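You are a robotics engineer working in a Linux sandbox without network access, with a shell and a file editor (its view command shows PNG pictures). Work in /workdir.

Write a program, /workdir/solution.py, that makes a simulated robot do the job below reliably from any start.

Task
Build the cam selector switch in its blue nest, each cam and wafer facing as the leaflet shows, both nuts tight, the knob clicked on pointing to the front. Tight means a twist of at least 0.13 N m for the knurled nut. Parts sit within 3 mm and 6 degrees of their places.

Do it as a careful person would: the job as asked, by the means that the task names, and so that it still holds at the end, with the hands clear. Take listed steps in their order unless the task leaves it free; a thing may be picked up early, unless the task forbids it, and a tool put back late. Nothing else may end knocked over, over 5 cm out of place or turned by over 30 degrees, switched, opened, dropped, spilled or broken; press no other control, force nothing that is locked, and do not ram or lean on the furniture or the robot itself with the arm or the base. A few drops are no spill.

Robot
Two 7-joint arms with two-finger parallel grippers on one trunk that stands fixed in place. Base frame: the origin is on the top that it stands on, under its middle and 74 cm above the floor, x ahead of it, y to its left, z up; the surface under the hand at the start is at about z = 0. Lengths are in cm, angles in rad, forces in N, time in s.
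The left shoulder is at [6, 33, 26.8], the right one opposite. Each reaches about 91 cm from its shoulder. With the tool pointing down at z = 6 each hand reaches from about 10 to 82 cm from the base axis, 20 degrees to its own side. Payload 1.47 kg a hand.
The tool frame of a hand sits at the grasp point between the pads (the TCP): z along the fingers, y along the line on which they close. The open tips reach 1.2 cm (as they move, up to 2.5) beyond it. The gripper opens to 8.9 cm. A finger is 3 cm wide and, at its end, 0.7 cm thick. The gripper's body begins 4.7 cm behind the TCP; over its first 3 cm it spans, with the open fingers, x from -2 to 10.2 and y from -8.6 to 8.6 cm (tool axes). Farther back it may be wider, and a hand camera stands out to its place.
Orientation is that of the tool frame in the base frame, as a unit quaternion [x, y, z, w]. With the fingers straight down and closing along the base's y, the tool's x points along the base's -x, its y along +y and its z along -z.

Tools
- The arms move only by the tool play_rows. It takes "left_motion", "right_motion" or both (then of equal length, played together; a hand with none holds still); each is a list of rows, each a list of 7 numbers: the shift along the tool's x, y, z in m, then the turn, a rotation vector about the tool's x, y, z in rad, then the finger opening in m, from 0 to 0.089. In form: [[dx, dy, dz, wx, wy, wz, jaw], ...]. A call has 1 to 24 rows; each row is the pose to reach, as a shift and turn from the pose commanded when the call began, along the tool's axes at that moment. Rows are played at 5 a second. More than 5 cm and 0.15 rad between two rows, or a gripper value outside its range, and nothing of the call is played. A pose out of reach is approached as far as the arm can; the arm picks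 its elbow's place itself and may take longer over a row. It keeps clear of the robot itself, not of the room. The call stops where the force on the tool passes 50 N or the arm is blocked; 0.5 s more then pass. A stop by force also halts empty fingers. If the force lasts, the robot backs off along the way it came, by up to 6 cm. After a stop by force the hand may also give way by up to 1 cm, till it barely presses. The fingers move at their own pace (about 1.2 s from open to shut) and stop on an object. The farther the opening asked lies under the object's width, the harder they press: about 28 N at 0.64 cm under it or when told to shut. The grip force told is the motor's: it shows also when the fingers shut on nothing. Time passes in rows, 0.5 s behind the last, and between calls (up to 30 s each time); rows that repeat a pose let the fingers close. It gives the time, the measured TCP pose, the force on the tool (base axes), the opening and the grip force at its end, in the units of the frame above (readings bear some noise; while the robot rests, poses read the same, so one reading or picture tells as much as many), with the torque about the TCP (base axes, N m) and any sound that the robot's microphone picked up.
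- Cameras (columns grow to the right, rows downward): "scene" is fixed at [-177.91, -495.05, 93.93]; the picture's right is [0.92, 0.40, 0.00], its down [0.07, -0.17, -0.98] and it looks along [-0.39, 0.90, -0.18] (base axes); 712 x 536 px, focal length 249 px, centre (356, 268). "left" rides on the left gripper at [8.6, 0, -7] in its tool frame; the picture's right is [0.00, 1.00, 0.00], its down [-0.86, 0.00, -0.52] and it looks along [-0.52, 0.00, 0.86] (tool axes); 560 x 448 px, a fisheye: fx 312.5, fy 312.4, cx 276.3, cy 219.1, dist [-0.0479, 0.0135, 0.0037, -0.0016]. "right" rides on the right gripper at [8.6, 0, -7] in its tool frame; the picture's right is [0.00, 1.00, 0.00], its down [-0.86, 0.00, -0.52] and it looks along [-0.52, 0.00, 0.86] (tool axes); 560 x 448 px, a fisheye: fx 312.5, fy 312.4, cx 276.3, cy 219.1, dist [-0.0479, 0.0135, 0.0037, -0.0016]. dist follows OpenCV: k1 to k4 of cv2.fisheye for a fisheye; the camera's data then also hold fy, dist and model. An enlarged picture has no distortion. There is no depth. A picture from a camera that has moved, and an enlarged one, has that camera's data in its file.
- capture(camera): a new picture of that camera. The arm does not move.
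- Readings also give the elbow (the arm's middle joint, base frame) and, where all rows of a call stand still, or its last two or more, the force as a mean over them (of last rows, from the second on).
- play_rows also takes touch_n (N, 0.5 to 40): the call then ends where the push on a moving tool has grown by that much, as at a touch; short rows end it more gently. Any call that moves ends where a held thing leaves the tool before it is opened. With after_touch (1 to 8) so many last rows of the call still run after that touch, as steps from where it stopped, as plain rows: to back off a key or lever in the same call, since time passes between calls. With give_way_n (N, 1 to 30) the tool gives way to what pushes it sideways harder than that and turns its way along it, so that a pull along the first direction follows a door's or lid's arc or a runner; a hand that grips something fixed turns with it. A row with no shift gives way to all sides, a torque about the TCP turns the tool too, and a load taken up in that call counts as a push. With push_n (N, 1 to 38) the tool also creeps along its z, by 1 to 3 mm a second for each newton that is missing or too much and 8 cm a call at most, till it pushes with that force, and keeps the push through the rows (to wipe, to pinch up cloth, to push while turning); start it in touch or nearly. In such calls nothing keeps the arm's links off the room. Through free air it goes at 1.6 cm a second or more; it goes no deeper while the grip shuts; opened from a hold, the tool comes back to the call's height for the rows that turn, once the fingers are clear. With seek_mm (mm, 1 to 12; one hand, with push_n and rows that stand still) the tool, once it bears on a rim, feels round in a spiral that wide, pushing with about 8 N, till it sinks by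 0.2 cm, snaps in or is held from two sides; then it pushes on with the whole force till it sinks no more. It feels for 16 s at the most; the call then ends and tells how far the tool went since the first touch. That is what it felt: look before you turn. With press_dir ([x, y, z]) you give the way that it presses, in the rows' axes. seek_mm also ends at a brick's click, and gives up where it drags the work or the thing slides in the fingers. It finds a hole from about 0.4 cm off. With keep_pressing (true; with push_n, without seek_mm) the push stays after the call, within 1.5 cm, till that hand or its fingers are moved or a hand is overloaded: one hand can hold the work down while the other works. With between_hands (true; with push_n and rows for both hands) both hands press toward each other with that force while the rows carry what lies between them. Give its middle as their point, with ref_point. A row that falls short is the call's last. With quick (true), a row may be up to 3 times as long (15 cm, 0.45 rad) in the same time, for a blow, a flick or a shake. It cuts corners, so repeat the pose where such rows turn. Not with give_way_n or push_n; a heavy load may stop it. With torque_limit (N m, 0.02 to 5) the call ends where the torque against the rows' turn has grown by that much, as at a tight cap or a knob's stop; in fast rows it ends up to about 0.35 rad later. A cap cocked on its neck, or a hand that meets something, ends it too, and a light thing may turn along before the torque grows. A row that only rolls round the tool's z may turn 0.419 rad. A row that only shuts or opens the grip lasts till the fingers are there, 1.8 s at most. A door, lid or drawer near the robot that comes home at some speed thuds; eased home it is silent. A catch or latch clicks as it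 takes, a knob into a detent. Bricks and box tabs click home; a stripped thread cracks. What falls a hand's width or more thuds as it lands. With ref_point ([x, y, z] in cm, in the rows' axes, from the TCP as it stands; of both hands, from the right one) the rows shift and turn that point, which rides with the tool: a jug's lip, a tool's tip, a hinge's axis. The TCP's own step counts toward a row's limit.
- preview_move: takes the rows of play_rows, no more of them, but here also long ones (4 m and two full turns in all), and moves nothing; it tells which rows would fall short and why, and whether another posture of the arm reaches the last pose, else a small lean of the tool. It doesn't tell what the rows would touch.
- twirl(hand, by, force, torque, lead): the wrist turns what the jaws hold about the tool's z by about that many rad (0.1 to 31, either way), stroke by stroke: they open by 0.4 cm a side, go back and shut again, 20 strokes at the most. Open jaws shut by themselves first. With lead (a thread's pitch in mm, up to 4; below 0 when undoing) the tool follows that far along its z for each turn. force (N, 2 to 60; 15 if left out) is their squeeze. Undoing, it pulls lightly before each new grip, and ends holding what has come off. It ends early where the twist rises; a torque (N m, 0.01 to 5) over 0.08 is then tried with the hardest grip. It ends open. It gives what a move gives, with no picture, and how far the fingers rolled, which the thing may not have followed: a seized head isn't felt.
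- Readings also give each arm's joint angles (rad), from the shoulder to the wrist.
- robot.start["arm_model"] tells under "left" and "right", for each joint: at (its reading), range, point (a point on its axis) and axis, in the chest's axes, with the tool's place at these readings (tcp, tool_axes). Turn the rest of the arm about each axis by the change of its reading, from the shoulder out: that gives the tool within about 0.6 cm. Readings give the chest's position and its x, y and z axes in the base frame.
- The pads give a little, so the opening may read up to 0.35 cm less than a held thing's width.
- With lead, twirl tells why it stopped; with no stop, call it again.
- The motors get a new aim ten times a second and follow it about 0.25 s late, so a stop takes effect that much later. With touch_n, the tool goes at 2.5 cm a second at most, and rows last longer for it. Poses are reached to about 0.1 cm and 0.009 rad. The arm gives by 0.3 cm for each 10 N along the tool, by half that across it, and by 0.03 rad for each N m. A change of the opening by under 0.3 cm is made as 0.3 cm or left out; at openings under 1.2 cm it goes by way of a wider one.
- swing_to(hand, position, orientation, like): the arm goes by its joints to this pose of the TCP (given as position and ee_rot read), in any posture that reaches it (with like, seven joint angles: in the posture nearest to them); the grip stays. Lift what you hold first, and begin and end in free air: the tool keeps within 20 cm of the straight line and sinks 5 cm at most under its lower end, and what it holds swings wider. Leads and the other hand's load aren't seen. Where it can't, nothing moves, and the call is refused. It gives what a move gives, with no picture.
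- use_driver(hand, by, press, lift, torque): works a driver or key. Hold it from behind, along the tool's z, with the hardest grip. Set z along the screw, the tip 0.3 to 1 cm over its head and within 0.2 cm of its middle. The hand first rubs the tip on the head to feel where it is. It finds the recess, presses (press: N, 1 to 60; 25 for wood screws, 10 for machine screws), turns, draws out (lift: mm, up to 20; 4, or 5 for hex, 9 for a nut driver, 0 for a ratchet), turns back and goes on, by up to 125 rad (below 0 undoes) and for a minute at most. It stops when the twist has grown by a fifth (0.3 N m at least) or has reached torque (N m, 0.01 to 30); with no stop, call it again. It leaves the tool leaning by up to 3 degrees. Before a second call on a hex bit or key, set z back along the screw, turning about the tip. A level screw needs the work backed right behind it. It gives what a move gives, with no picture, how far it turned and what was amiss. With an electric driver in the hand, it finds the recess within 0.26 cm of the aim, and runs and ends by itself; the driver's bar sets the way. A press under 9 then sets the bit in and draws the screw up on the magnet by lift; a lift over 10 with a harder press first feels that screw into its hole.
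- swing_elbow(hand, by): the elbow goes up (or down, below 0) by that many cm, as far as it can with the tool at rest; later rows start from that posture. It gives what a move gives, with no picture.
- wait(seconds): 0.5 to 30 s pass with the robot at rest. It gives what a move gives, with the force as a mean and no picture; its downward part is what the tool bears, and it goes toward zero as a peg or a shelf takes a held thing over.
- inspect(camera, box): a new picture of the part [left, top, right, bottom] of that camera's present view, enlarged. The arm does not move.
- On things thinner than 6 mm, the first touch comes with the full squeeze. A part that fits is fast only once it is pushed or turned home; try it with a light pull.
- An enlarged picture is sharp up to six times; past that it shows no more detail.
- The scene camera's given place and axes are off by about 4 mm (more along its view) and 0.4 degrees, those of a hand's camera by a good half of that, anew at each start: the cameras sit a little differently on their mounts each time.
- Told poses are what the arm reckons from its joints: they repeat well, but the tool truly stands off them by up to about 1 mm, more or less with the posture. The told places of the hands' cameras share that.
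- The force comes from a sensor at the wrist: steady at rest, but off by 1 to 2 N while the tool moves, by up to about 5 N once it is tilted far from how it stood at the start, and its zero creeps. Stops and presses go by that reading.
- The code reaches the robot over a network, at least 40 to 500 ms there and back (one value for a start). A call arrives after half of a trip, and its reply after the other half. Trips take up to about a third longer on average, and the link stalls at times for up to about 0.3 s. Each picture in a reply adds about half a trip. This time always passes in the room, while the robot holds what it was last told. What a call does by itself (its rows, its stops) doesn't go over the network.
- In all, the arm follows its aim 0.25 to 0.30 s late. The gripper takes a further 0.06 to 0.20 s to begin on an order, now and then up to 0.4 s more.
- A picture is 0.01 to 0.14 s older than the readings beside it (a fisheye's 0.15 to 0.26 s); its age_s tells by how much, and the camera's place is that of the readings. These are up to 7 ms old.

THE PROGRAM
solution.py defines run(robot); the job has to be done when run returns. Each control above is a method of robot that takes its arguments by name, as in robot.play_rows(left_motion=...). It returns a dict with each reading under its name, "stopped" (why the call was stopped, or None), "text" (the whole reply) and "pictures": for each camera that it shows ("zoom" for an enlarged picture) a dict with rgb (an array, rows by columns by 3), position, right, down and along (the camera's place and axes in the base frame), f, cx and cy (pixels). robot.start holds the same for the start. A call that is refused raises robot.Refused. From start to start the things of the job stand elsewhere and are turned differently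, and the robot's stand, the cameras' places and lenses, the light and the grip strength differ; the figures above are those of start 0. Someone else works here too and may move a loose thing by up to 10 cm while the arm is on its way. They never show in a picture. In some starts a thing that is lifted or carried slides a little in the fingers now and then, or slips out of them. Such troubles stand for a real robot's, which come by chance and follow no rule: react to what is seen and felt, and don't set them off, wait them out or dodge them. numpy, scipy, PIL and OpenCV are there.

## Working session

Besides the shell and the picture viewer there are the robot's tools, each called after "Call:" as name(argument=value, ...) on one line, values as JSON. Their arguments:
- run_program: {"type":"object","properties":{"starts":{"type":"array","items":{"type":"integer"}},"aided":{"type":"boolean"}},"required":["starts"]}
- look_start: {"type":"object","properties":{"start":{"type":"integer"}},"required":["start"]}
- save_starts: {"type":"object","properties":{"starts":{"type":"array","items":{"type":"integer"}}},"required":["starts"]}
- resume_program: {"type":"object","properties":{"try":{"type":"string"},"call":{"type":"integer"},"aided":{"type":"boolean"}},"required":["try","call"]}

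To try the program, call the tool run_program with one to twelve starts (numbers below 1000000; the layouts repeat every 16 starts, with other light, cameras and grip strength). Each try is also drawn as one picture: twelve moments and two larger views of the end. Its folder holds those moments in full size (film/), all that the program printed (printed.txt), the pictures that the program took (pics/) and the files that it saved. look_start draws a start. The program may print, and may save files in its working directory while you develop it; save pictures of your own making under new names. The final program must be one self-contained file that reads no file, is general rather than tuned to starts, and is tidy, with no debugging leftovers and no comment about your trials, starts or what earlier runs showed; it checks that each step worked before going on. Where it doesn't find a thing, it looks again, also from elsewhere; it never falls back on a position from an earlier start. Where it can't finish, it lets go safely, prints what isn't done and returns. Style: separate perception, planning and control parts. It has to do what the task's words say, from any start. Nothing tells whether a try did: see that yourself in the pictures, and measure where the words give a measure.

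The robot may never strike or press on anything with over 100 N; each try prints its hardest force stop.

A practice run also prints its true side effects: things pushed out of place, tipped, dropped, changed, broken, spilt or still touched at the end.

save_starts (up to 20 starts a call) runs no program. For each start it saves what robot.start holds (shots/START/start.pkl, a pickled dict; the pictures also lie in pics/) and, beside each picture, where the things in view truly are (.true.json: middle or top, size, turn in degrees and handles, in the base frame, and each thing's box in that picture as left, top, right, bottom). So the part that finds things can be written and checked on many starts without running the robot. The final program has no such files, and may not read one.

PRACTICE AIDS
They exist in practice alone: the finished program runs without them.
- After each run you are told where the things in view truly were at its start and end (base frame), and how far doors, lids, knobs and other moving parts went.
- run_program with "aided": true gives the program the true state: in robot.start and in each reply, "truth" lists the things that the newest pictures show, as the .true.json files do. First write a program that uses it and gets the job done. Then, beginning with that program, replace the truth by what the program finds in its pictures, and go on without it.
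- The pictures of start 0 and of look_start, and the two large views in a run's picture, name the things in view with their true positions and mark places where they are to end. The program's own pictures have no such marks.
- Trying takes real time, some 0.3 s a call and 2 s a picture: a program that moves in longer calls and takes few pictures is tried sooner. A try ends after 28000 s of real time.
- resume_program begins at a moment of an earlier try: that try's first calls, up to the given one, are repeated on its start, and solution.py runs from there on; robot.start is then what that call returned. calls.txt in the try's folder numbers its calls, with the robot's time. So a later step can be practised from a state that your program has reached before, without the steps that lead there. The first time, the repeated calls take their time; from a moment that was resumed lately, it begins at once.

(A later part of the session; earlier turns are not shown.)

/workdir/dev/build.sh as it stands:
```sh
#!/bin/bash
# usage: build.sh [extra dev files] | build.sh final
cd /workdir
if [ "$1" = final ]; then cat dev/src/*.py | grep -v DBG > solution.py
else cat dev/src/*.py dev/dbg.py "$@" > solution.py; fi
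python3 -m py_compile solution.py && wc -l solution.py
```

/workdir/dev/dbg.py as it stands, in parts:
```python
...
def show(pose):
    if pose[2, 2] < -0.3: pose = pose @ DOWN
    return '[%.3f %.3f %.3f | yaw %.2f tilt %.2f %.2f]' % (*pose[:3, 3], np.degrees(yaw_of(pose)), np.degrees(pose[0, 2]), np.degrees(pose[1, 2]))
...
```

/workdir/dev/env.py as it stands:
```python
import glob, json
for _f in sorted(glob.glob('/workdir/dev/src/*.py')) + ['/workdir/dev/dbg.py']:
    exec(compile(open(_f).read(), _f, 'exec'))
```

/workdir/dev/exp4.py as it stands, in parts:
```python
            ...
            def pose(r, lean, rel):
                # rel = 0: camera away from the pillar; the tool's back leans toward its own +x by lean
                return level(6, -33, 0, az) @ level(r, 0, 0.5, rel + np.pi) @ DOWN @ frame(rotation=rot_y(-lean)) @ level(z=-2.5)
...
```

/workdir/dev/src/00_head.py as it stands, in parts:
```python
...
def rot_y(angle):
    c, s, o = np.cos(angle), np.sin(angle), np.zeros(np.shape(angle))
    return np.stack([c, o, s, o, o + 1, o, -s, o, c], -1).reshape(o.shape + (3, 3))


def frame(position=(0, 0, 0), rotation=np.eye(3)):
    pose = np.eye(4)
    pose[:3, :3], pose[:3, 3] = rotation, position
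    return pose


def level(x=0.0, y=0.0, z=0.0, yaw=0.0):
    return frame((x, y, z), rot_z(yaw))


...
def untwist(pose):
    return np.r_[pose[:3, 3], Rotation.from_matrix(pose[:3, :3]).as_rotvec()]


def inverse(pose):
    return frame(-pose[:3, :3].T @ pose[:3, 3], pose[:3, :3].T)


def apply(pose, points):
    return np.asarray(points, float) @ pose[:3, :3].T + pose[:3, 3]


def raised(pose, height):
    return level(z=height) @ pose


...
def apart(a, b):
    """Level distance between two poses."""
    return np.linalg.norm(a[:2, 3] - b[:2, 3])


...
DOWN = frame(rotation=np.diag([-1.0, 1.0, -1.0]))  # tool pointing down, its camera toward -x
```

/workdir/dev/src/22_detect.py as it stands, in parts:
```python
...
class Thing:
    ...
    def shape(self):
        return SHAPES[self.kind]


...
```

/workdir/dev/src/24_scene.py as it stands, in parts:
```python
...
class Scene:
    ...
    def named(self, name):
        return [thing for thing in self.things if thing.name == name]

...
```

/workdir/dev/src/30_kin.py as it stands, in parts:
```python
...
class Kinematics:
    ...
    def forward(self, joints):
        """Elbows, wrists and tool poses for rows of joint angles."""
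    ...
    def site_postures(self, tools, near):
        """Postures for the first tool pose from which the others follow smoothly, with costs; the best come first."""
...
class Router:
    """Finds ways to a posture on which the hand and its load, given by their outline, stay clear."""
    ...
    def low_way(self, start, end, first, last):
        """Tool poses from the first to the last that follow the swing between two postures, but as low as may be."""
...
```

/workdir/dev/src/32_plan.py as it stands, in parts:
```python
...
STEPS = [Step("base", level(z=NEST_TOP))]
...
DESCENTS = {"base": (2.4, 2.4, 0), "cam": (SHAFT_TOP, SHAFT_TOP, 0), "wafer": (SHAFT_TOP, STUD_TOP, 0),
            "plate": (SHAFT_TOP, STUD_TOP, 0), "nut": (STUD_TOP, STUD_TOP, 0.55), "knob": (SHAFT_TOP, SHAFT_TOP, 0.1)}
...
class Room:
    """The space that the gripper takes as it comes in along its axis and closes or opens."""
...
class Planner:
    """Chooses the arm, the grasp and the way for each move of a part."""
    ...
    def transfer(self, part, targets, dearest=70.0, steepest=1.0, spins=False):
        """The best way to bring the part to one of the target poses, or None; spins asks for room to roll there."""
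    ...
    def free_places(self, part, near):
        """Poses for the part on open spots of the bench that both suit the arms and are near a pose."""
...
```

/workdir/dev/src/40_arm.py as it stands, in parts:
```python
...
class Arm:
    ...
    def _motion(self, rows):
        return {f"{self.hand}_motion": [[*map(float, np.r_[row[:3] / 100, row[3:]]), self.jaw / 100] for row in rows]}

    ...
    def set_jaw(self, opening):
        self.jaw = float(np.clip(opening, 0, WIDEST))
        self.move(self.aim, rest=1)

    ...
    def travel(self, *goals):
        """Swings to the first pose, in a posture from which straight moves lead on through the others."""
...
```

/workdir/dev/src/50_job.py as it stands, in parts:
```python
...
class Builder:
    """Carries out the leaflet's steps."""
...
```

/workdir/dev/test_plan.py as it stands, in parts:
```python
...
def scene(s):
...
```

View /tmp/a.png

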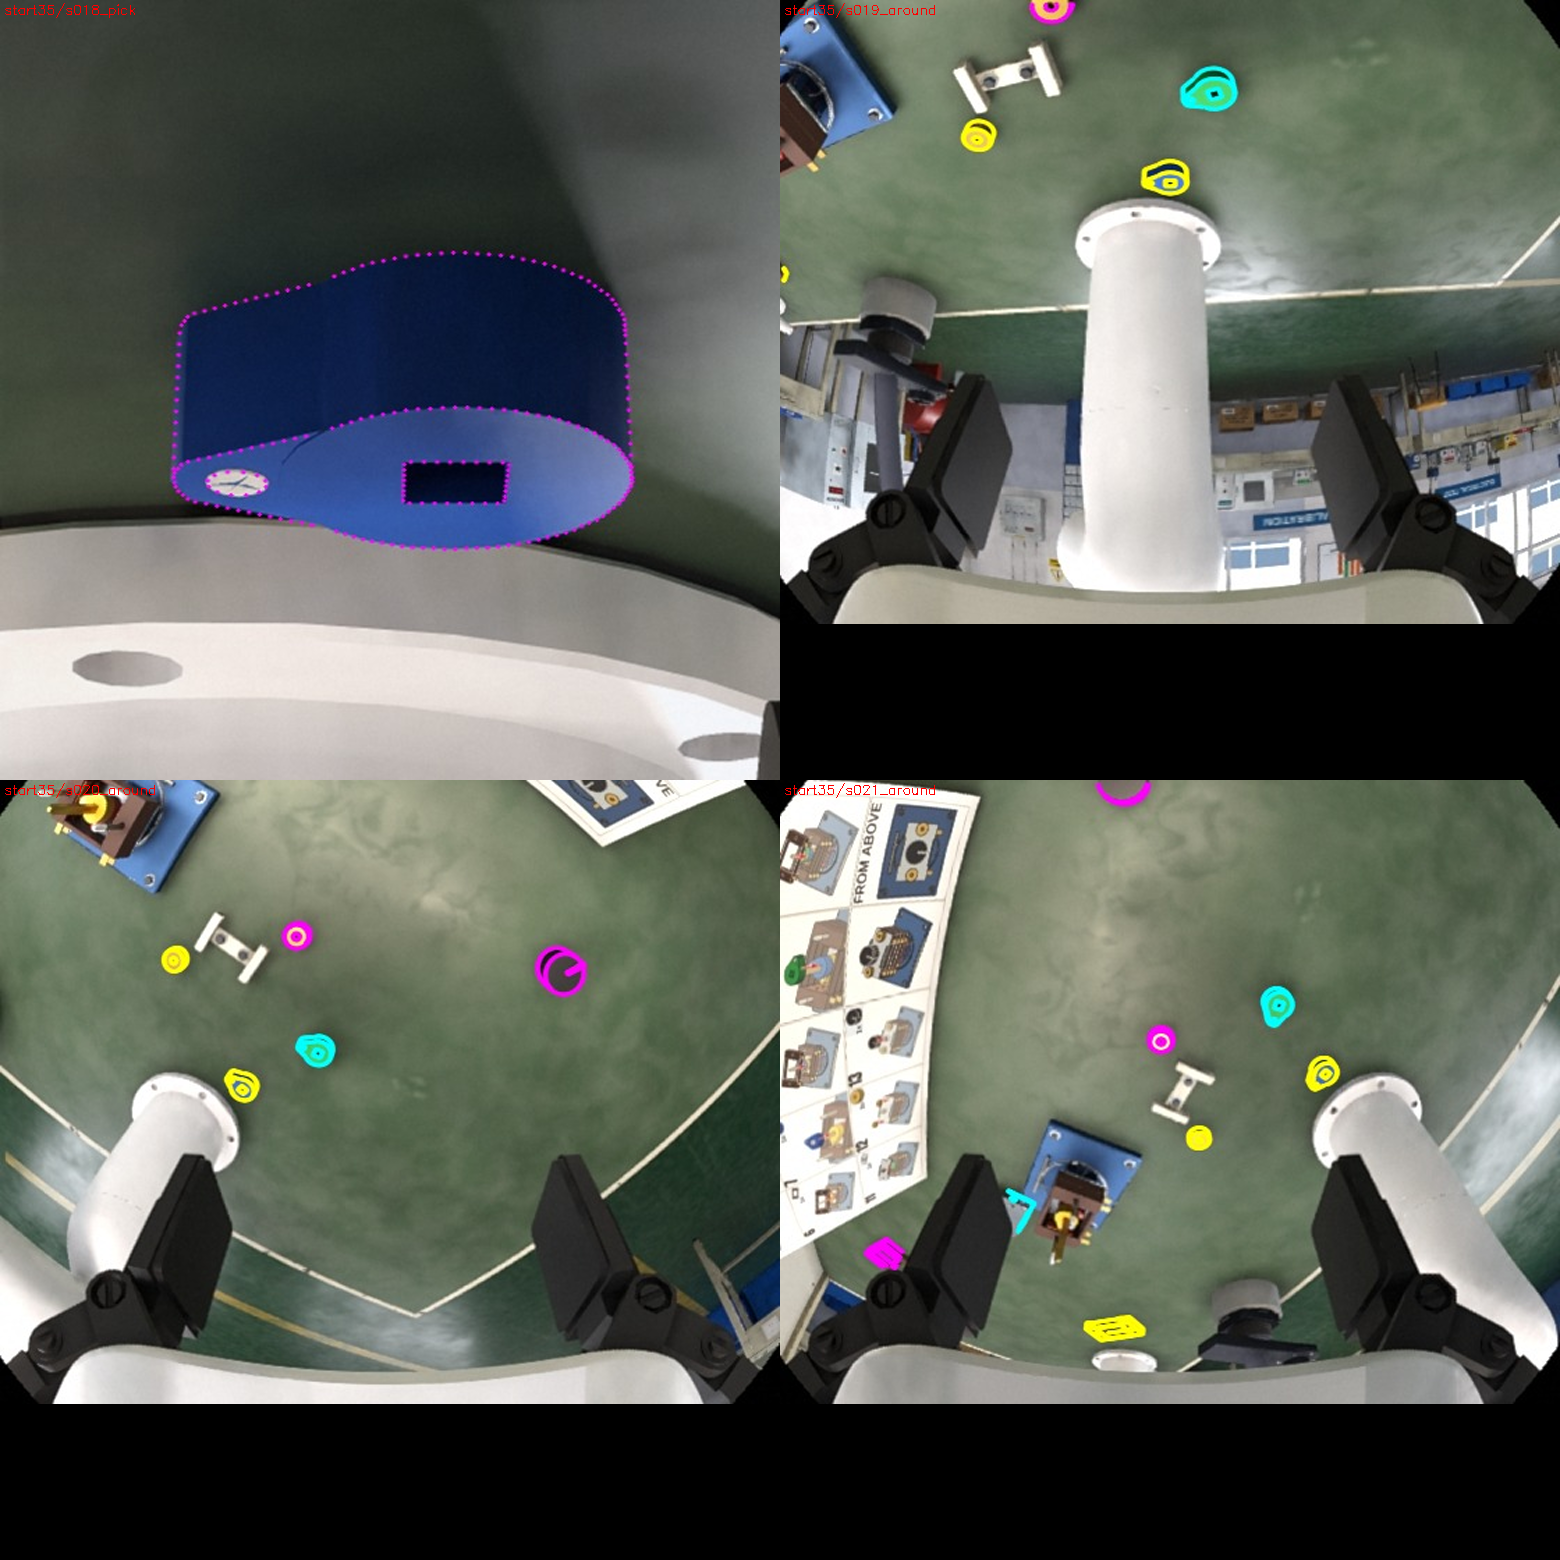

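```bash
cd /workdir; grep -h "preview\|PICK\|no route\|refused" runs/021_start41/log.txt | cut -c1-250 | head -40; echo; grep -h "preview\|PICK\|no route\|refused" runs/021_start40/log.txt | cut -c1-250 | head -44
```

```text
PICK base left [11.286 -8.239 -0.038 | yaw 171.37 tilt 0.00 0.00] hold [0.000 0.000 10.067 | yaw 0.00 tilt 0.00 0.00] lean 0.0 cost 1.1
PICK red cam left [12.619 -19.503 -0.001 | yaw -67.35 tilt 0.00 0.00] hold [-0.429 0.248 2.942 | yaw -30.00 tilt -9.86 5.69] lean 0.2 cost 7.0
PICK red cam right [25.534 16.496 -0.031 | yaw -157.54 tilt -0.20 0.02] hold [0.000 0.000 2.894 | yaw 30.00 tilt 0.00 0.00] lean 0.0 cost 5.1
PICK wafer left [44.534 26.836 -0.102 | yaw -45.19 tilt 0.00 0.00] hold [0.000 0.000 2.683 | yaw 180.00 tilt 0.00 0.00] lean 0.0 cost 6.5
PICK yellow cam right [26.631 -38.996 0.046 | yaw -42.34 tilt 0.00 0.00] hold [0.491 0.065 3.143 | yaw -172.50 tilt 11.29 1.49] lean 0.2 cost 9.4
PICK wafer right [18.588 23.686 -0.026 | yaw -99.84 tilt 0.00 0.00] hold [0.000 0.293 1.942 | yaw -90.00 tilt 0.00 11.38] lean 0.2 cost 13.0
PICK blue cam left [21.637 -22.188 0.001 | yaw -139.14 tilt 0.00 0.00] hold [-0.247 0.033 2.832 | yaw -7.50 tilt -5.67 0.75] lean 0.1 cost 6.8
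     preview left hand would fall short: row 17, 18, 19, 20, 21, 22 (row 17: the arm would meet the robot's body; short by 0.2 cm and 0.838 rad; another posture of the arm reaches the last pose)
     preview left hand would fall short: row 17, 18, 19, 20, 21, 22 (row 17: the arm would meet the robot's body; short by 0.2 cm and 0.82 rad; another posture of the arm reaches the last pose)
     preview left hand would fall short: row 17, 18, 19, 20, 21, 22 (row 17: the arm would meet the robot's body; short by 0.1 cm and 0.838 rad; another posture of the arm reaches the last pose)
PICK wafer left [34.130 41.452 -0.111 | yaw -77.94 tilt 0.00 0.00] hold [0.000 0.000 2.683 | yaw 0.00 tilt 0.00 0.00] lean 0.0 cost 2.5
PICK green cam left [32.496 -29.168 -0.019 | yaw 62.73 tilt 0.00 0.00] hold [0.000 0.000 2.894 | yaw -30.00 tilt 0.00 0.00] lean 0.0 cost 4.0
     preview left hand would fall short: row 18, 19, 20, 21, 22 (row 18: joint 7 at its end (1 is at the shoulder); short by 0.2 cm and 0.698 rad; another posture of the arm reaches the last pose)
     preview left hand would fall short: row 18, 19, 20, 21, 22 (row 18: joint 7 at its end (1 is at the shoulder); short by 0.2 cm and 0.716 rad; another posture of the arm reaches the last pose)
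PICK wafer right [21.947 39.497 0.022 | yaw -68.47 tilt 0.00 0.00] hold [0.700 0.000 2.923 | yaw 0.00 tilt 27.47 0.00] lean -0.5 cost 15.2
PICK wafer left [33.012 33.035 0.001 | yaw -68.62 tilt 0.09 -0.27] hold [0.000 0.000 2.683 | yaw 0.00 tilt 0.00 0.00] lean 0.0 cost 4.4
PICK plate right [30.220 -23.333 0.607 | yaw 124.73 tilt 6.97 -9.96] hold [0.000 0.000 2.681 | yaw 0.00 tilt 0.00 0.00] lean 0.0 cost 4.6
PICK nut right [34.591 -12.437 -0.006 | yaw 0.00 tilt 0.00 0.00] hold [-0.000 0.000 2.850 | yaw 60.00 tilt 0.00 0.00] lean 0.0 cost 2.2
PICK nut left [29.741 -21.961 -0.030 | yaw 0.00 tilt 0.00 0.00] hold [-0.000 0.000 2.850 | yaw 60.00 tilt 0.00 0.00] lean 0.0 cost 2.5
PICK knob right [32.908 -45.176 0.013 | yaw -141.38 tilt 0.00 0.00] hold [0.000 0.000 3.035 | yaw 90.00 tilt 0.00 0.00] lean 0.0 cost 2.0
PICK knob right [27.032 16.473 -0.050 | yaw -91.39 tilt -0.10 -0.18] hold [0.000 0.000 3.035 | yaw 90.00 tilt 0.00 0.00] lean 0.0 cost 0.8
PICK knob right [27.088 16.490 -0.053 | yaw -91.00 tilt 0.02 0.08] hold [0.000 0.000 3.035 | yaw 90.00 tilt 0.00 0.00] lean 0.0 cost 0.9
PICK knob right [26.990 16.561 -0.058 | yaw -91.51 tilt 0.11 -0.14] hold [0.000 0.000 3.035 | yaw 90.00 tilt 0.00 0.00] lean 0.0 cost 0.9
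PICK knob right [33.686 15.153 -0.037 | yaw 124.16 tilt 0.00 0.00] hold [0.000 0.000 3.035 | yaw 90.00 tilt 0.00 0.00] lean 0.0 cost 1.2
PICK knob right [27.028 16.503 -0.032 | yaw -90.98 tilt -0.14 0.08] hold [0.000 0.000 3.035 | yaw 90.00 tilt 0.00 0.00] lean 0.0 cost 0.9
PICK knob right [27.092 16.538 -0.058 | yaw -91.47 tilt -0.08 0.15] hold [0.000 0.000 3.035 | yaw 90.00 tilt 0.00 0.00] lean 0.0 cost 0.9
PICK knob right [27.044 16.555 -0.042 | yaw -91.29 tilt -0.10 -0.13] hold [0.000 0.000 3.035 | yaw 90.00 tilt 0.00 0.00] lean 0.0 cost 0.9
PICK knob right [27.082 16.492 -0.035 | yaw -91.08 tilt 0.04 0.18] hold [0.000 0.000 3.035 | yaw 90.00 tilt 0.00 0.00] lean 0.0 cost 0.9
PICK knob right [27.030 16.513 -0.035 | yaw -91.13 tilt -0.07 -0.14] hold [0.000 0.000 3.035 | yaw 90.00 tilt 0.00 0.00] lean 0.0 cost 0.9
PICK knob right [27.034 16.516 -0.070 | yaw -91.31 tilt 0.24 0.01] hold [0.000 0.000 3.035 | yaw 90.00 tilt 0.00 0.00] lean 0.0 cost 0.9
PICK knob right [27.027 16.517 -0.020 | yaw -91.13 tilt -0.04 0.07] hold [0.000 0.000 3.035 | yaw 90.00 tilt 0.00 0.00] lean 0.0 cost 0.9

PICK base right [10.023 -18.061 0.039 | yaw 16.60 tilt 0.00 0.00] hold [1.183 0.000 10.484 | yaw 0.00 tilt 27.47 0.00] lean -0.5 cost 10.3
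PICK base left [22.515 -4.514 0.005 | yaw -28.33 tilt 0.00 -0.04] hold [0.000 0.000 10.067 | yaw 180.00 tilt 0.00 0.00] lean 0.0 cost 2.2
PICK red cam right [16.594 -38.619 0.029 | yaw -51.75 tilt 0.00 0.00] hold [0.615 0.255 3.106 | yaw -157.50 tilt 29.89 12.38] lean 0.6 cost 15.0
PICK red cam right [26.970 -46.483 -0.007 | yaw -6.98 tilt 0.13 -0.02] hold [0.335 -0.490 2.917 | yaw 90.00 tilt -0.00 -11.38] lean 0.2 cost 12.1
PICK wafer left [28.872 5.833 -0.133 | yaw -130.12 tilt 0.00 0.00] hold [0.000 0.000 2.683 | yaw 180.00 tilt 0.00 0.00] lean 0.0 cost 7.0
PICK yellow cam right [32.596 -40.681 0.012 | yaw -23.62 tilt 0.00 0.00] hold [0.216 -0.124 3.031 | yaw 150.00 tilt 4.95 -2.86] lean 0.1 cost 5.4
PICK wafer left [14.325 4.733 0.035 | yaw -72.61 tilt 0.00 0.00] hold [0.000 0.000 2.683 | yaw 180.00 tilt 0.00 0.00] lean 0.0 cost 3.7
PICK blue cam right [22.339 -49.468 0.004 | yaw -124.59 tilt 0.00 0.00] hold [0.047 0.027 2.942 | yaw -150.00 tilt 9.86 5.69] lean 0.2 cost 10.6
PICK wafer right [15.763 14.745 -0.070 | yaw 162.75 tilt 0.00 0.00] hold [-0.228 0.000 2.821 | yaw 0.00 tilt -5.72 0.00] lean 0.1 cost 5.2
PICK wafer right [9.694 14.348 -0.035 | yaw 169.11 tilt 0.00 0.00] hold [-0.454 0.000 2.935 | yaw 0.00 tilt -11.38 0.00] lean 0.2 cost 9.8
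PICK green cam right [35.032 -46.334 0.012 | yaw 97.08 tilt 0.00 0.00] hold [0.000 0.000 2.894 | yaw 30.00 tilt 0.00 0.00] lean 0.0 cost 5.3
PICK wafer left [35.367 19.608 -0.068 | yaw -118.70 tilt 0.00 0.00] hold [0.000 0.000 2.683 | yaw 0.00 tilt 0.00 0.00] lean 0.0 cost 3.6
PICK plate right [38.126 -54.274 -0.042 | yaw 138.10 tilt 0.00 0.00] hold [0.000 0.000 2.681 | yaw 0.00 tilt 0.00 0.00] lean 0.0 cost 6.4
PICK nut left [25.177 -28.997 -0.028 | yaw 0.00 tilt 0.00 0.00] hold [0.000 0.000 2.850 | yaw 180.00 tilt 0.00 0.00] lean 0.0 cost 4.5
     swing refused [25.177 -28.997 20.000 | yaw 180.00 tilt 0.00 0.00] [-0.016 -0.447  0.012  2.299  0.007  1.292  1.297] [ 1.214  0.668  0.09   1.181 -0.058  1.295  1.3  ] it found no way there; nothing moved
     swing refused [25.177 -28.997 20.000 | yaw 180.00 tilt 0.00 0.00] [ 0.607 -0.45   0.021  2.3    0.01   1.29   1.285] [ 1.214  0.668  0.09   1.181 -0.058  1.295  1.3  ] it found no way there; nothing moved
     swing refused [25.177 -28.997 20.000 | yaw 180.00 tilt 0.00 0.00] [ 0.904 -0.452  0.042  2.302  0.014  1.29   1.271] [ 1.214  0.668  0.09   1.181 -0.058  1.295  1.3  ] it found no way there; nothing moved
     swing refused [25.177 -28.997 20.000 | yaw 180.00 tilt 0.00 0.00] [ 0.948 -0.452  0.009  2.302  0.003  1.29  -0.009] [ 1.214  0.668  0.09   1.181 -0.058  1.295  1.3  ] it found no way there; nothing moved
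     swing refused [25.177 -28.997 20.000 | yaw 180.00 tilt 0.00 0.00] [ 0.002 -0.449  0.002  2.299 -0.002  1.293  0.002] [ 1.214  0.668  0.09   1.181 -0.058  1.295  1.3  ] it found no way there; nothing moved
     swing refused [25.177 -28.997 20.000 | yaw 180.00 tilt 0.00 0.00] [ 0.002 -0.449  0.002  2.299 -0.002  1.293  0.002] [ 0.859  0.769  0.691  1.163 -0.47   1.362  1.5  ] it found no way there; nothing moved
     swing refused [25.177 -28.997 20.000 | yaw 180.00 tilt 0.00 0.00] [ 0.635 -0.452 -0.007  2.302 -0.003  1.288  0.009] [ 0.859  0.769  0.691  1.163 -0.47   1.362  1.5  ] it found no way there; nothing moved
     swing refused [25.177 -28.997 20.000 | yaw 180.00 tilt 0.00 0.00] [ 0.593 -0.449  0.028  2.299  0.01   1.293  1.492] [ 0.859  0.769  0.691  1.163 -0.47   1.362  1.5  ] it found no way there; nothing moved
     swing refused [25.177 -28.997 20.000 | yaw 180.00 tilt 0.00 0.00] [ 0.934 -0.452  0.002  2.302 -0.002  1.292  1.503] [ 0.859  0.769  0.691  1.163 -0.47   1.362  1.5  ] it found no way there; nothing moved
     swing refused [25.177 -28.997 20.000 | yaw 180.00 tilt 0.00 0.00] [-0.007 -0.452  0.007  2.302  0.005  1.29   1.499] [ 0.859  0.769  0.691  1.163 -0.47   1.362  1.5  ] it found no way there; nothing moved
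     no route [-0.007 -0.452  0.007  2.302  0.005  1.29   1.499] [ 0.859  0.769  0.691  1.163 -0.47   1.362  1.5  ] None
     no route [-0.007 -0.452  0.007  2.302  0.005  1.29   1.499] [-2.203 -0.729 -2.598  1.17  -0.362  1.334  1.45 ] None
PICK nut left [25.177 -28.997 -0.028 | yaw 0.00 tilt 0.00 0.00] hold [0.000 0.000 2.850 | yaw -150.00 tilt 0.00 0.00] lean 0.0 cost 5.7
     swing refused [25.177 -28.997 20.000 | yaw -150.00 tilt 0.00 0.00] [-0.007 -0.452  0.007  2.302  0.005  1.29   1.499] [ 1.26   0.667  0.017  1.181 -0.011  1.294  1.8  ] it found no way there; nothing moved
     swing refused [25.177 -28.997 20.000 | yaw -150.00 tilt 0.00 0.00] [-0.017 -0.45   0.017  2.3    0.01   1.29   1.798] [ 1.26   0.667  0.017  1.181 -0.011  1.294  1.8  ] it found no way there; nothing moved
     swing refused [25.177 -28.997 20.000 | yaw -150.00 tilt 0.00 0.00] [ 0.616 -0.454  0.016  2.306  0.009  1.288  1.789] [ 1.26   0.667  0.017  1.181 -0.011  1.294  1.8  ] it found no way there; nothing moved
     swing refused [25.177 -28.997 20.000 | yaw -150.00 tilt 0.00 0.00] [ 0.901 -0.452  0.045  2.302  0.017  1.29   1.772] [ 1.26   0.667  0.017  1.181 -0.011  1.294  1.8  ] it found no way there; nothing moved
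     swing refused [25.177 -28.997 20.000 | yaw -150.00 tilt 0.00 0.00] [ 1.21  -0.452  0.052  2.302  0.021  1.292  1.752] [ 1.26   0.667  0.017  1.181 -0.011  1.294  1.8  ] it found no way there; nothing moved
     swing refused [25.177 -28.997 20.000 | yaw -150.00 tilt 0.00 0.00] [-0.012 -0.45   0.01   2.3    0.003  1.292  1.997] [ 0.896  0.749  0.621  1.167 -0.418  1.348  2.   ] it found no way there; nothing moved
     swing refused [25.177 -28.997 20.000 | yaw -150.00 tilt 0.00 0.00] [ 0.625 -0.447 -0.003  2.299 -0.002  1.293  1.998] [ 0.896  0.749  0.621  1.167 -0.418  1.348  2.   ] it found no way there; nothing moved
     swing refused [25.177 -28.997 20.000 | yaw -150.00 tilt 0.00 0.00] [ 0.878 -0.45   0.047  2.3    0.019  1.293  1.981] [ 0.896  0.749  0.621  1.167 -0.418  1.348  2.   ] it found no way there; nothing moved
     swing refused [25.177 -28.997 20.000 | yaw -150.00 tilt 0.00 0.00] [ 0.916 -0.454  0.017  2.304  0.005  1.29  -0.009] [ 0.896  0.749  0.621  1.167 -0.418  1.348  2.   ] it found no way there; nothing moved
     swing refused [25.177 -28.997 20.000 | yaw -150.00 tilt 0.00 0.00] [ 0.    -0.452  0.002  2.3   -0.002  1.292  0.   ] [ 0.896  0.749  0.621  1.167 -0.418  1.348  2.   ] it found no way there; nothing moved
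     no route [ 0.    -0.452  0.002  2.3   -0.002  1.292  0.   ] [-2.246 -0.749 -2.52   1.167 -0.418  1.348  2.   ] None
PICK nut left [25.177 -28.997 -0.028 | yaw 0.00 tilt 0.00 0.00] hold [0.779 -0.450 2.850 | yaw 150.00 tilt 0.00 0.00] lean 0.0 cost 13.3
PICK nut right [33.261 -35.677 -0.029 | yaw 0.00 tilt 0.00 0.00] hold [0.000 0.000 2.850 | yaw 120.00 tilt 0.00 0.00] lean 0.0 cost 9.7
PICK knob right [25.381 -56.338 0.007 | yaw -101.79 tilt 0.00 0.00] hold [0.000 0.000 3.035 | yaw 90.00 tilt 0.00 0.00] lean 0.0 cost 1.9
     preview right hand would fall short: row 10 (row 10: the arm would meet the robot's body; short by 2.7 cm and 3.857 rad; another posture of the arm reaches the last pose)
PICK knob right [25.534 1.543 -0.040 | yaw -92.08 tilt -0.11 -0.15] hold [0.000 0.000 3.035 | yaw 90.00 tilt 0.00 0.00] lean 0.0 cost 0.9
PICK knob right [25.574 1.503 -0.018 | yaw -91.76 tilt -0.04 -0.12] hold [0.000 0.000 3.035 | yaw 90.00 tilt 0.00 0.00] lean 0.0 cost 0.9
```

```bash
cd /workdir; cat > /tmp/t2.py <<'EOF'
exec(open('/workdir/dev/test_plan.py').read().split("if __name__")[0])
for s in map(int,sys.argv[1:]):
    sc=scene(s); P=Planner(sc,arms); print('start',s, show(sc.named('leaflet')[0].pose))
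    for step in STEPS:
        anchor=sc.built[0] if sc.built else sc.named('nest')[0]
        targets=[anchor.pose@step.seat@level(yaw=2*np.pi*k/step.turns) for k in range(step.turns)]
        part=sorted([t for t in sc.loose if t.name==step.name], key=lambda p: apart(p.pose,anchor.pose))[0]
        nut=part.kind=='nut'
        plan=P.transfer(part,targets,14,0.0 if nut else 0.25,nut); h=DESCENTS[part.kind][0]-step.seat[2,3]+1.5
        if plan is None:
            plan=P.transfer(part,P.free_places(part,part.pose)); h=3
        sc.loose.remove(part)
        if plan:
            g=plan.grasp; K=plan.arm.kinematics
            pick=part.pose@g.hold; first=raised(pick,3); 
            q0=K.site_postures([first,pick],plan.arm.joints)[0][1]
            goal=raised(plan.target@g.hold,h)
            outline=np.r_[Room(0,g.width).corners, apply(inverse(g.hold),part.shape.corners)]
            R=Router(K,outline,sc.things)
            res=[]
            for _,q in K.site_postures([goal,raised(plan.target@g.hold,1)],q0):
                way=R.low_way(q0,q,first,goal); res.append(way is not None)
                if way is None:
                    tools=K.forward(np.linspace(q0,q,5))[2]; print('    ',q0,q,[tuple(t[:3,3].round(0)) for t in tools])
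            if not res[0]: print('  ',step.name,plan.arm.hand,res)
        part.pose=targets[0]; sc.built.append(part)
EOF
python3 /tmp/t2.py 9 8 2>&1 | cut -c1-330
```

```text
start 9 [38.875 -9.000 0.000 | yaw -85.94 tilt 0.00 0.00]
     [ 0.319 -0.473 -0.703  2.919 -0.391  0.843  0.35 ] [ 0.649 -0.102  0.33   2.34  -0.158  1.014 -0.9  ] [(np.float64(27.0), np.float64(-39.0), np.float64(6.0)), (np.float64(33.0), np.float64(-35.0), np.float64(10.0)), (np.float64(37.0), np.float64(-27.0), np.float64(13.0)), (np.float64(36.0), np.float64(-15.0), np.float64(15.
     [ 0.319 -0.473 -0.703  2.919 -0.391  0.843  0.35 ] [ 0.001 -0.172  0.961  2.342 -0.035  1.004 -1.   ] [(np.float64(27.0), np.float64(-39.0), np.float64(6.0)), (np.float64(34.0), np.float64(-36.0), np.float64(11.0)), (np.float64(38.0), np.float64(-28.0), np.float64(14.0)), (np.float64(37.0), np.float64(-15.0), np.float64(15.
     [ 0.319 -0.473 -0.703  2.919 -0.391  0.843  0.35 ] [ 1.683 -0.123 -0.684  2.335 -0.281  1.037 -0.8  ] [(np.float64(27.0), np.float64(-39.0), np.float64(6.0)), (np.float64(32.0), np.float64(-34.0), np.float64(8.0)), (np.float64(36.0), np.float64(-25.0), np.float64(11.0)), (np.float64(35.0), np.float64(-14.0), np.float64(13.0
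   yellow cam right [False, False, False]
     [ 0.321  0.07  -0.162  2.536  0.022  0.536 -0.65 ] [ 0.641 -0.022  0.332  2.291  0.009  0.871 -0.6  ] [(np.float64(45.0), np.float64(27.0), np.float64(5.0)), (np.float64(44.0), np.float64(19.0), np.float64(8.0)), (np.float64(41.0), np.float64(11.0), np.float64(10.0)), (np.float64(37.0), np.float64(3.0), np.float64(13.0)), (
     [ 0.321  0.07  -0.162  2.536  0.022  0.536 -0.65 ] [-0.261 -0.061  1.226  2.29   0.075  0.873 -0.65 ] [(np.float64(45.0), np.float64(27.0), np.float64(5.0)), (np.float64(44.0), np.float64(18.0), np.float64(8.0)), (np.float64(41.0), np.float64(10.0), np.float64(11.0)), (np.float64(37.0), np.float64(3.0), np.float64(14.0)), (
     [ 0.321  0.07  -0.162  2.536  0.022  0.536 -0.65 ] [ 2.107 -0.048 -1.127  2.291 -0.056  0.872 -0.55 ] [(np.float64(45.0), np.float64(27.0), np.float64(5.0)), (np.float64(44.0), np.float64(19.0), np.float64(8.0)), (np.float64(41.0), np.float64(11.0), np.float64(11.0)), (np.float64(37.0), np.float64(3.0), np.float64(13.0)), (
   wafer left [False, False, False]
     [ 1.159  0.912  0.017  1.171 -0.016  1.059 -1.35 ] [ 0.219 -0.037  0.751  2.285  0.033  0.884  2.   ] [(np.float64(32.0), np.float64(-29.0), np.float64(6.0)), (np.float64(34.0), np.float64(-24.0), np.float64(11.0)), (np.float64(34.0), np.float64(-18.0), np.float64(16.0)), (np.float64(32.0), np.float64(-11.0), np.float64(17.
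     [ 1.159  0.912  0.017  1.171 -0.016  1.059 -1.35 ] [-0.403 -0.13   1.356  2.283  0.163  0.893  1.9  ] [(np.float64(32.0), np.float64(-29.0), np.float64(6.0)), (np.float64(35.0), np.float64(-24.0), np.float64(14.0)), (np.float64(34.0), np.float64(-19.0), np.float64(22.0)), (np.float64(32.0), np.float64(-12.0), np.float64(23.
   green cam left [False, False, True]
     [-0.129 -0.233 -0.178  2.863 -0.084  0.51   1.55 ] [ 1.033 -0.024 -0.058  2.288 -0.002  0.877  2.55 ] [(np.float64(34.0), np.float64(41.0), np.float64(6.0)), (np.float64(39.0), np.float64(32.0), np.float64(8.0)), (np.float64(41.0), np.float64(21.0), np.float64(10.0)), (np.float64(38.0), np.float64(9.0), np.float64(13.0)), (
     [-0.129 -0.233 -0.178  2.863 -0.084  0.51   1.55 ] [-0.153 -0.054  1.119  2.288  0.063  0.878  2.5  ] [(np.float64(34.0), np.float64(41.0), np.float64(6.0)), (np.float64(39.0), np.float64(34.0), np.float64(8.0)), (np.float64(41.0), np.float64(22.0), np.float64(11.0)), (np.float64(39.0), np.float64(9.0), np.float64(13.0)), (
     [-0.129 -0.233 -0.178  2.863 -0.084  0.51   1.55 ] [-0.812  0.105  1.801  2.286 -0.132  0.884  2.65 ] [(np.float64(34.0), np.float64(41.0), np.float64(6.0)), (np.float64(39.0), np.float64(34.0), np.float64(7.0)), (np.float64(40.0), np.float64(23.0), np.float64(8.0)), (np.float64(37.0), np.float64(10.0), np.float64(10.0)), (
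   wafer left [False, False, False]
     [-0.962 -0.187 -0.285  2.808 -0.106  0.516 -1.15 ] [ 0.47   0.102  0.552  2.204 -0.071  0.851 -0.5  ] [(np.float64(17.0), np.float64(62.0), np.float64(6.0)), (np.float64(33.0), np.float64(56.0), np.float64(8.0)), (np.float64(45.0), np.float64(38.0), np.float64(10.0)), (np.float64(45.0), np.float64(15.0), np.float64(12.0)), 
     [-0.962 -0.187 -0.285  2.808 -0.106  0.516 -1.15 ] [ 1.505  0.099 -0.499  2.204  0.063  0.851 -0.6  ] [(np.float64(17.0), np.float64(62.0), np.float64(6.0)), (np.float64(33.0), np.float64(55.0), np.float64(8.0)), (np.float64(45.0), np.float64(38.0), np.float64(10.0)), (np.float64(45.0), np.float64(15.0), np.float64(12.0)), 
     [-0.962 -0.187 -0.285  2.808 -0.106  0.516 -1.15 ] [-0.137  0.226  1.186  2.198 -0.273  0.877 -0.35 ] [(np.float64(17.0), np.float64(62.0), np.float64(6.0)), (np.float64(32.0), np.float64(56.0), np.float64(7.0)), (np.float64(44.0), np.float64(38.0), np.float64(8.0)), (np.float64(44.0), np.float64(15.0), np.float64(9.0)), (n
   nut left [False, False, False]
     [-0.169 -0.249 -0.282  2.857 -0.136  0.528 -2.55 ] [ 0.655 -0.188  0.229  2.447  0.055  0.878 -2.3  ] [(np.float64(33.0), np.float64(-45.0), np.float64(6.0)), (np.float64(38.0), np.float64(-37.0), np.float64(8.0)), (np.float64(40.0), np.float64(-26.0), np.float64(11.0)), (np.float64(38.0), np.float64(-14.0), np.float64(13.0
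     [-0.169 -0.249 -0.282  2.857 -0.136  0.528 -2.55 ] [ 1.421 -0.211 -0.522  2.445 -0.135  0.884 -2.15 ] [(np.float64(33.0), np.float64(-45.0), np.float64(6.0)), (np.float64(38.0), np.float64(-36.0), np.float64(8.0)), (np.float64(40.0), np.float64(-25.0), np.float64(11.0)), (np.float64(37.0), np.float64(-13.0), np.float64(13.0
     [-0.169 -0.249 -0.282  2.857 -0.136  0.528 -2.55 ] [-0.067 -0.305  0.928  2.438  0.309  0.914 -2.5  ] [(np.float64(33.0), np.float64(-45.0), np.float64(6.0)), (np.float64(38.0), np.float64(-37.0), np.float64(9.0)), (np.float64(41.0), np.float64(-27.0), np.float64(13.0)), (np.float64(38.0), np.float64(-14.0), np.float64(15.0
   knob right [False, False, False]
start 8 [42.625 -10.750 0.000 | yaw -104.28 tilt 0.00 0.00]
     [-0.129 -0.245 -0.209  2.845  0.012  0.618  0.6  ] [ 0.671 -0.647  0.021  2.799 -0.026  1.083 -0.35 ] [(np.float64(33.0), np.float64(-41.0), np.float64(6.0)), (np.float64(34.0), np.float64(-34.0), np.float64(8.0)), (np.float64(32.0), np.float64(-27.0), np.float64(11.0)), (np.float64(29.0), np.float64(-22.0), np.float64(13.0
     [-0.129 -0.245 -0.209  2.845  0.012  0.618  0.6  ] [ 0.029 -0.793  0.641  2.78   0.422  1.171 -0.75 ] [(np.float64(33.0), np.float64(-41.0), np.float64(6.0)), (np.float64(34.0), np.float64(-34.0), np.float64(10.0)), (np.float64(33.0), np.float64(-28.0), np.float64(13.0)), (np.float64(30.0), np.float64(-22.0), np.float64(15.
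     [-0.129 -0.245 -0.209  2.845  0.012  0.618  0.6  ] [ 1.339 -0.78  -0.618  2.775 -0.471  1.194  0.05 ] [(np.float64(33.0), np.float64(-41.0), np.float64(6.0)), (np.float64(34.0), np.float64(-34.0), np.float64(9.0)), (np.float64(32.0), np.float64(-27.0), np.float64(12.0)), (np.float64(29.0), np.float64(-22.0), np.float64(14.0
   yellow cam right [False, False, False]
     [-1.438 -0.434  0.624  2.92   0.549  0.812  0.35 ] [ 0.531 -0.548  0.105  2.718  0.078  1.17   0.05 ] [(np.float64(22.0), np.float64(-50.0), np.float64(6.0)), (np.float64(28.0), np.float64(-42.0), np.float64(8.0)), (np.float64(30.0), np.float64(-34.0), np.float64(11.0)), (np.float64(29.0), np.float64(-25.0), np.float64(13.0
     [-1.438 -0.434  0.624  2.92   0.549  0.812  0.35 ] [ 1.144 -0.612 -0.482  2.712 -0.24   1.197  0.35 ] [(np.float64(22.0), np.float64(-50.0), np.float64(6.0)), (np.float64(29.0), np.float64(-42.0), np.float64(9.0)), (np.float64(31.0), np.float64(-33.0), np.float64(12.0)), (np.float64(29.0), np.float64(-25.0), np.float64(15.0
     [-1.438 -0.434  0.624  2.92   0.549  0.812  0.35 ] [-0.124 -0.716  0.716  2.696  0.443  1.275 -0.3  ] [(np.float64(22.0), np.float64(-50.0), np.float64(6.0)), (np.float64(28.0), np.float64(-43.0), np.float64(8.0)), (np.float64(31.0), np.float64(-35.0), np.float64(11.0)), (np.float64(30.0), np.float64(-26.0), np.float64(13.0
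   blue cam right [False, False, False]
     [-0.191 -0.142 -0.303  2.758  0.106  0.545 -1.9  ] [ 0.635 -0.655  0.068  2.804 -0.007  1.079  2.65 ] [(np.float64(35.0), np.float64(-47.0), np.float64(6.0)), (np.float64(36.0), np.float64(-37.0), np.float64(9.0)), (np.float64(35.0), np.float64(-28.0), np.float64(11.0)), (np.float64(31.0), np.float64(-22.0), np.float64(14.0
     [-0.191 -0.142 -0.303  2.758  0.106  0.545 -1.9  ] [ 0.009 -0.816  0.669  2.783  0.441  1.176  2.25 ] [(np.float64(35.0), np.float64(-47.0), np.float64(6.0)), (np.float64(37.0), np.float64(-37.0), np.float64(10.0)), (np.float64(35.0), np.float64(-28.0), np.float64(14.0)), (np.float64(31.0), np.float64(-22.0), np.float64(16.
     [-0.191 -0.142 -0.303  2.758  0.106  0.545 -1.9  ] [ 1.877 -1.244 -0.987  2.717 -0.882  1.588 -2.8  ] [(np.float64(35.0), np.float64(-47.0), np.float64(6.0)), (np.float64(36.0), np.float64(-35.0), np.float64(12.0)), (np.float64(33.0), np.float64(-27.0), np.float64(16.0)), (np.float64(29.0), np.float64(-22.0), np.float64(17.
   green cam right [False, False, False]
     [ 0.017  0.059 -0.599  2.551  0.065  0.542  0.1  ] [ 0.609 -0.761  0.052  2.883  0.042  1.019 -0.95 ] [(np.float64(38.0), np.float64(-54.0), np.float64(6.0)), (np.float64(40.0), np.float64(-41.0), np.float64(9.0)), (np.float64(38.0), np.float64(-29.0), np.float64(12.0)), (np.float64(32.0), np.float64(-22.0), np.float64(14.0
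     [ 0.017  0.059 -0.599  2.551  0.065  0.542  0.1  ] [ 1.244 -0.885 -0.581  2.859 -0.489  1.128 -0.5  ] [(np.float64(38.0), np.float64(-54.0), np.float64(6.0)), (np.float64(40.0), np.float64(-41.0), np.float64(9.0)), (np.float64(37.0), np.float64(-30.0), np.float64(12.0)), (np.float64(31.0), np.float64(-22.0), np.float64(14.0
     [ 0.017  0.059 -0.599  2.551  0.065  0.542  0.1  ] [-0.019 -0.934  0.665  2.851  0.568  1.172 -1.4  ] [(np.float64(38.0), np.float64(-54.0), np.float64(6.0)), (np.float64(41.0), np.float64(-40.0), np.float64(11.0)), (np.float64(38.0), np.float64(-28.0), np.float64(16.0)), (np.float64(32.0), np.float64(-20.0), np.float64(17.
   plate right [False, False, False]
     [-0.535 -0.227 -0.378  2.83  -0.165  0.528 -0.5  ] [ 0.651 -0.766  0.009  2.876  0.007  1.032  0.65 ] [(np.float64(25.0), np.float64(-56.0), np.float64(6.0)), (np.float64(32.0), np.float64(-47.0), np.float64(9.0)), (np.float64(34.0), np.float64(-36.0), np.float64(11.0)), (np.float64(31.0), np.float64(-25.0), np.float64(14.0
     [-0.535 -0.227 -0.378  2.83  -0.165  0.528 -0.5  ] [ 0.018 -0.918  0.625  2.847  0.53   1.166  0.2  ] [(np.float64(25.0), np.float64(-56.0), np.float64(6.0)), (np.float64(32.0), np.float64(-47.0), np.float64(10.0)), (np.float64(34.0), np.float64(-36.0), np.float64(14.0)), (np.float64(31.0), np.float64(-26.0), np.float64(16.
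     [-0.535 -0.227 -0.378  2.83  -0.165  0.528 -0.5  ] [ 1.285 -0.91  -0.611  2.849 -0.517  1.158  1.1  ] [(np.float64(25.0), np.float64(-56.0), np.float64(6.0)), (np.float64(32.0), np.float64(-46.0), np.float64(9.0)), (np.float64(34.0), np.float64(-35.0), np.float64(12.0)), (np.float64(31.0), np.float64(-25.0), np.float64(14.0
   knob right [False, False, False]
```

```bash
cd /workdir; cat > dev/exp5.py <<'EOF'


def run(robot):
    import re
    B = Builder(robot)
    left, right = B.arms
    B.scene.fixed.append(Thing("leaflet", "leaflet", level(48, 0, 0, -np.pi / 2)))
    out = []
    def probe(arm, centre, bearing, lean, skew, jaw):
        outw = level(*centre, 0, bearing)
        R = outw @ level(yaw=skew) @ frame(rotation=rot_y(lean)) @ level(yaw=np.pi) @ DOWN
        R[:3, 3] = 0
        zz = 0.2 - apply(R, Room(2.4, 2.4).corners[:16])[:, 2].min()
        rs = np.r_[18, np.linspace(12.5, 7.0, 23)]
        goals = [frame(apply(outw, (r, 0, zz)), R[:3, :3]) for r in rs]
        rows = [untwist(inverse(arm.aim) @ g) for g in goals]
        text = robot.preview_move(**arm._motion(rows))["text"]
        m = re.search(r"row (\d+): ([^;]*);", text)
        first = int(m.group(1)) if m else None
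        out.append(dict(hand=arm.hand, centre=centre, bearing=bearing, lean=lean, skew=skew, jaw=arm.opening, goals=goals, text=text, joints=arm.joints, first=first, rs=rs))
    for arm, centre, bearing in [(right, (6, -33), b) for b in (-1.2, -0.6, 0, 0.6, 1.2)] + [(left, (6, -33), b) for b in (0.6, 1.2)] + [(left, (6, 33), b) for b in (0, -0.9)]:
        outw = level(*centre, 0, bearing)
        ok = arm.travel(frame(apply(outw, (26, 0, 20))) @ level(yaw=bearing + np.pi) @ DOWN)
        print('travel', ok, arm.joints)
        if not ok: continue
        for jaw in (8.9, 6.0, 3.4):
            arm.set_jaw(jaw)
            for lean in (0.35, 0.45, 0.6):
                for skew in (0, 0.15, -0.15, 0.35, -0.35):
                    probe(arm, centre, bearing, lean, skew, jaw)
    _pk.dump(out, open('probes.pkl', 'wb'))
EOF
dev/build.sh dev/exp5.py
```

```text
1880 solution.py
```

Call:
run_program(starts=[0])

```text
start 0: the program ran to its end; ended at 121 s after 446 calls; force stops 0; side effects: none; picture: runs/024_start0/film.png
truly, at the start (base frame, cm): oven thermostat middle [14.8, -2.4, 5.1], turned -31.0 degrees; red switch cam middle [31.9, -17.7, 0.5], turned 26.0 degrees; contact wafer middle [15.1, 20.1, 0.5], turned -85.0 degrees; yellow switch cam middle [35.0, -32.6, 0.5], turned -46.0 degrees; contact wafer middle [41.6, 20.5, 0.5], turned -60.0 degrees; blue switch cam middle [19.3, -32.1, 0.5], turned -85.0 degrees; contact wafer middle [25.4, 42.2, 0.5], turned -139.0 degrees; green switch cam middle [30.4, -26.4, 0.5], turned -168.0 degrees; contact wafer middle [44.8, 40.4, 0.5], turned -109.0 degrees; selector front plate middle [29.9, 13.3, 0.7], turned 180.0 degrees; knurled nut middle [21.5, -13.0, 0.6], turned -128.0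 degrees; knurled nut middle [44.2, -19.5, 0.6], turned -96.0 degrees; selector knob middle [25.1, -43.4, 1.0], turned 48.0 degrees; selector switch leaflet middle [60.2, -8.8, 13.3], turned -90.0 degrees
truly, at the end (base frame, cm): oven thermostat middle [14.8, -2.4, 5.1], turned -31.0 degrees; red switch cam middle [31.9, -17.7, 0.5], turned 26.0 degrees; contact wafer middle [15.1, 20.1, 0.5], turned -85.0 degrees; yellow switch cam middle [35.0, -32.6, 0.5], turned -46.0 degrees; contact wafer middle [41.6, 20.5, 0.5], turned -60.0 degrees; blue switch cam middle [19.3, -32.1, 0.5], turned -85.0 degrees; contact wafer middle [25.4, 42.2, 0.5], turned -139.0 degrees; green switch cam middle [30.4, -26.4, 0.5], turned -168.0 degrees; contact wafer middle [44.8, 40.4, 0.5], turned -109.0 degrees; selector front plate middle [29.9, 13.3, 0.7], turned 180.0 degrees; knurled nut middle [21.5, -13.0, 0.6], turned -128.0 degrees; knurled nut middle [44.2, -19.5, 0.6], turned -96.0 degrees; selector knob middle [25.1, -43.4, 1.0], turned 48.0 degrees; selector switch leaflet middle [60.2, -8.8, 13.3], turned -90.0 degrees
travel True [-1.169 -0.742 -0.028  2.744 -0.024  1.141  0.021]
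travel True [-0.592 -0.744 -0.003  2.745 -0.007  1.138  0.01 ]
travel True [ 0.    -0.742  0.     2.742  0.     1.141  0.002]
travel True [ 0.592 -0.74   0.01   2.742  0.005  1.141  0.002]
travel True [ 1.173 -0.74   0.026  2.742  0.017  1.141 -0.017]
travel True [ 1.07   0.314  0.122  1.721 -0.047  1.112  1.808]
travel True [ 0.853 -0.12   0.48   2.243  0.065  1.007  2.499]
travel True [ 0.003 -0.744 -0.005  2.744 -0.002  1.14  -0.002]
travel True [ 0.883 -0.742  0.017  2.742  0.01   1.143 -0.009]
```

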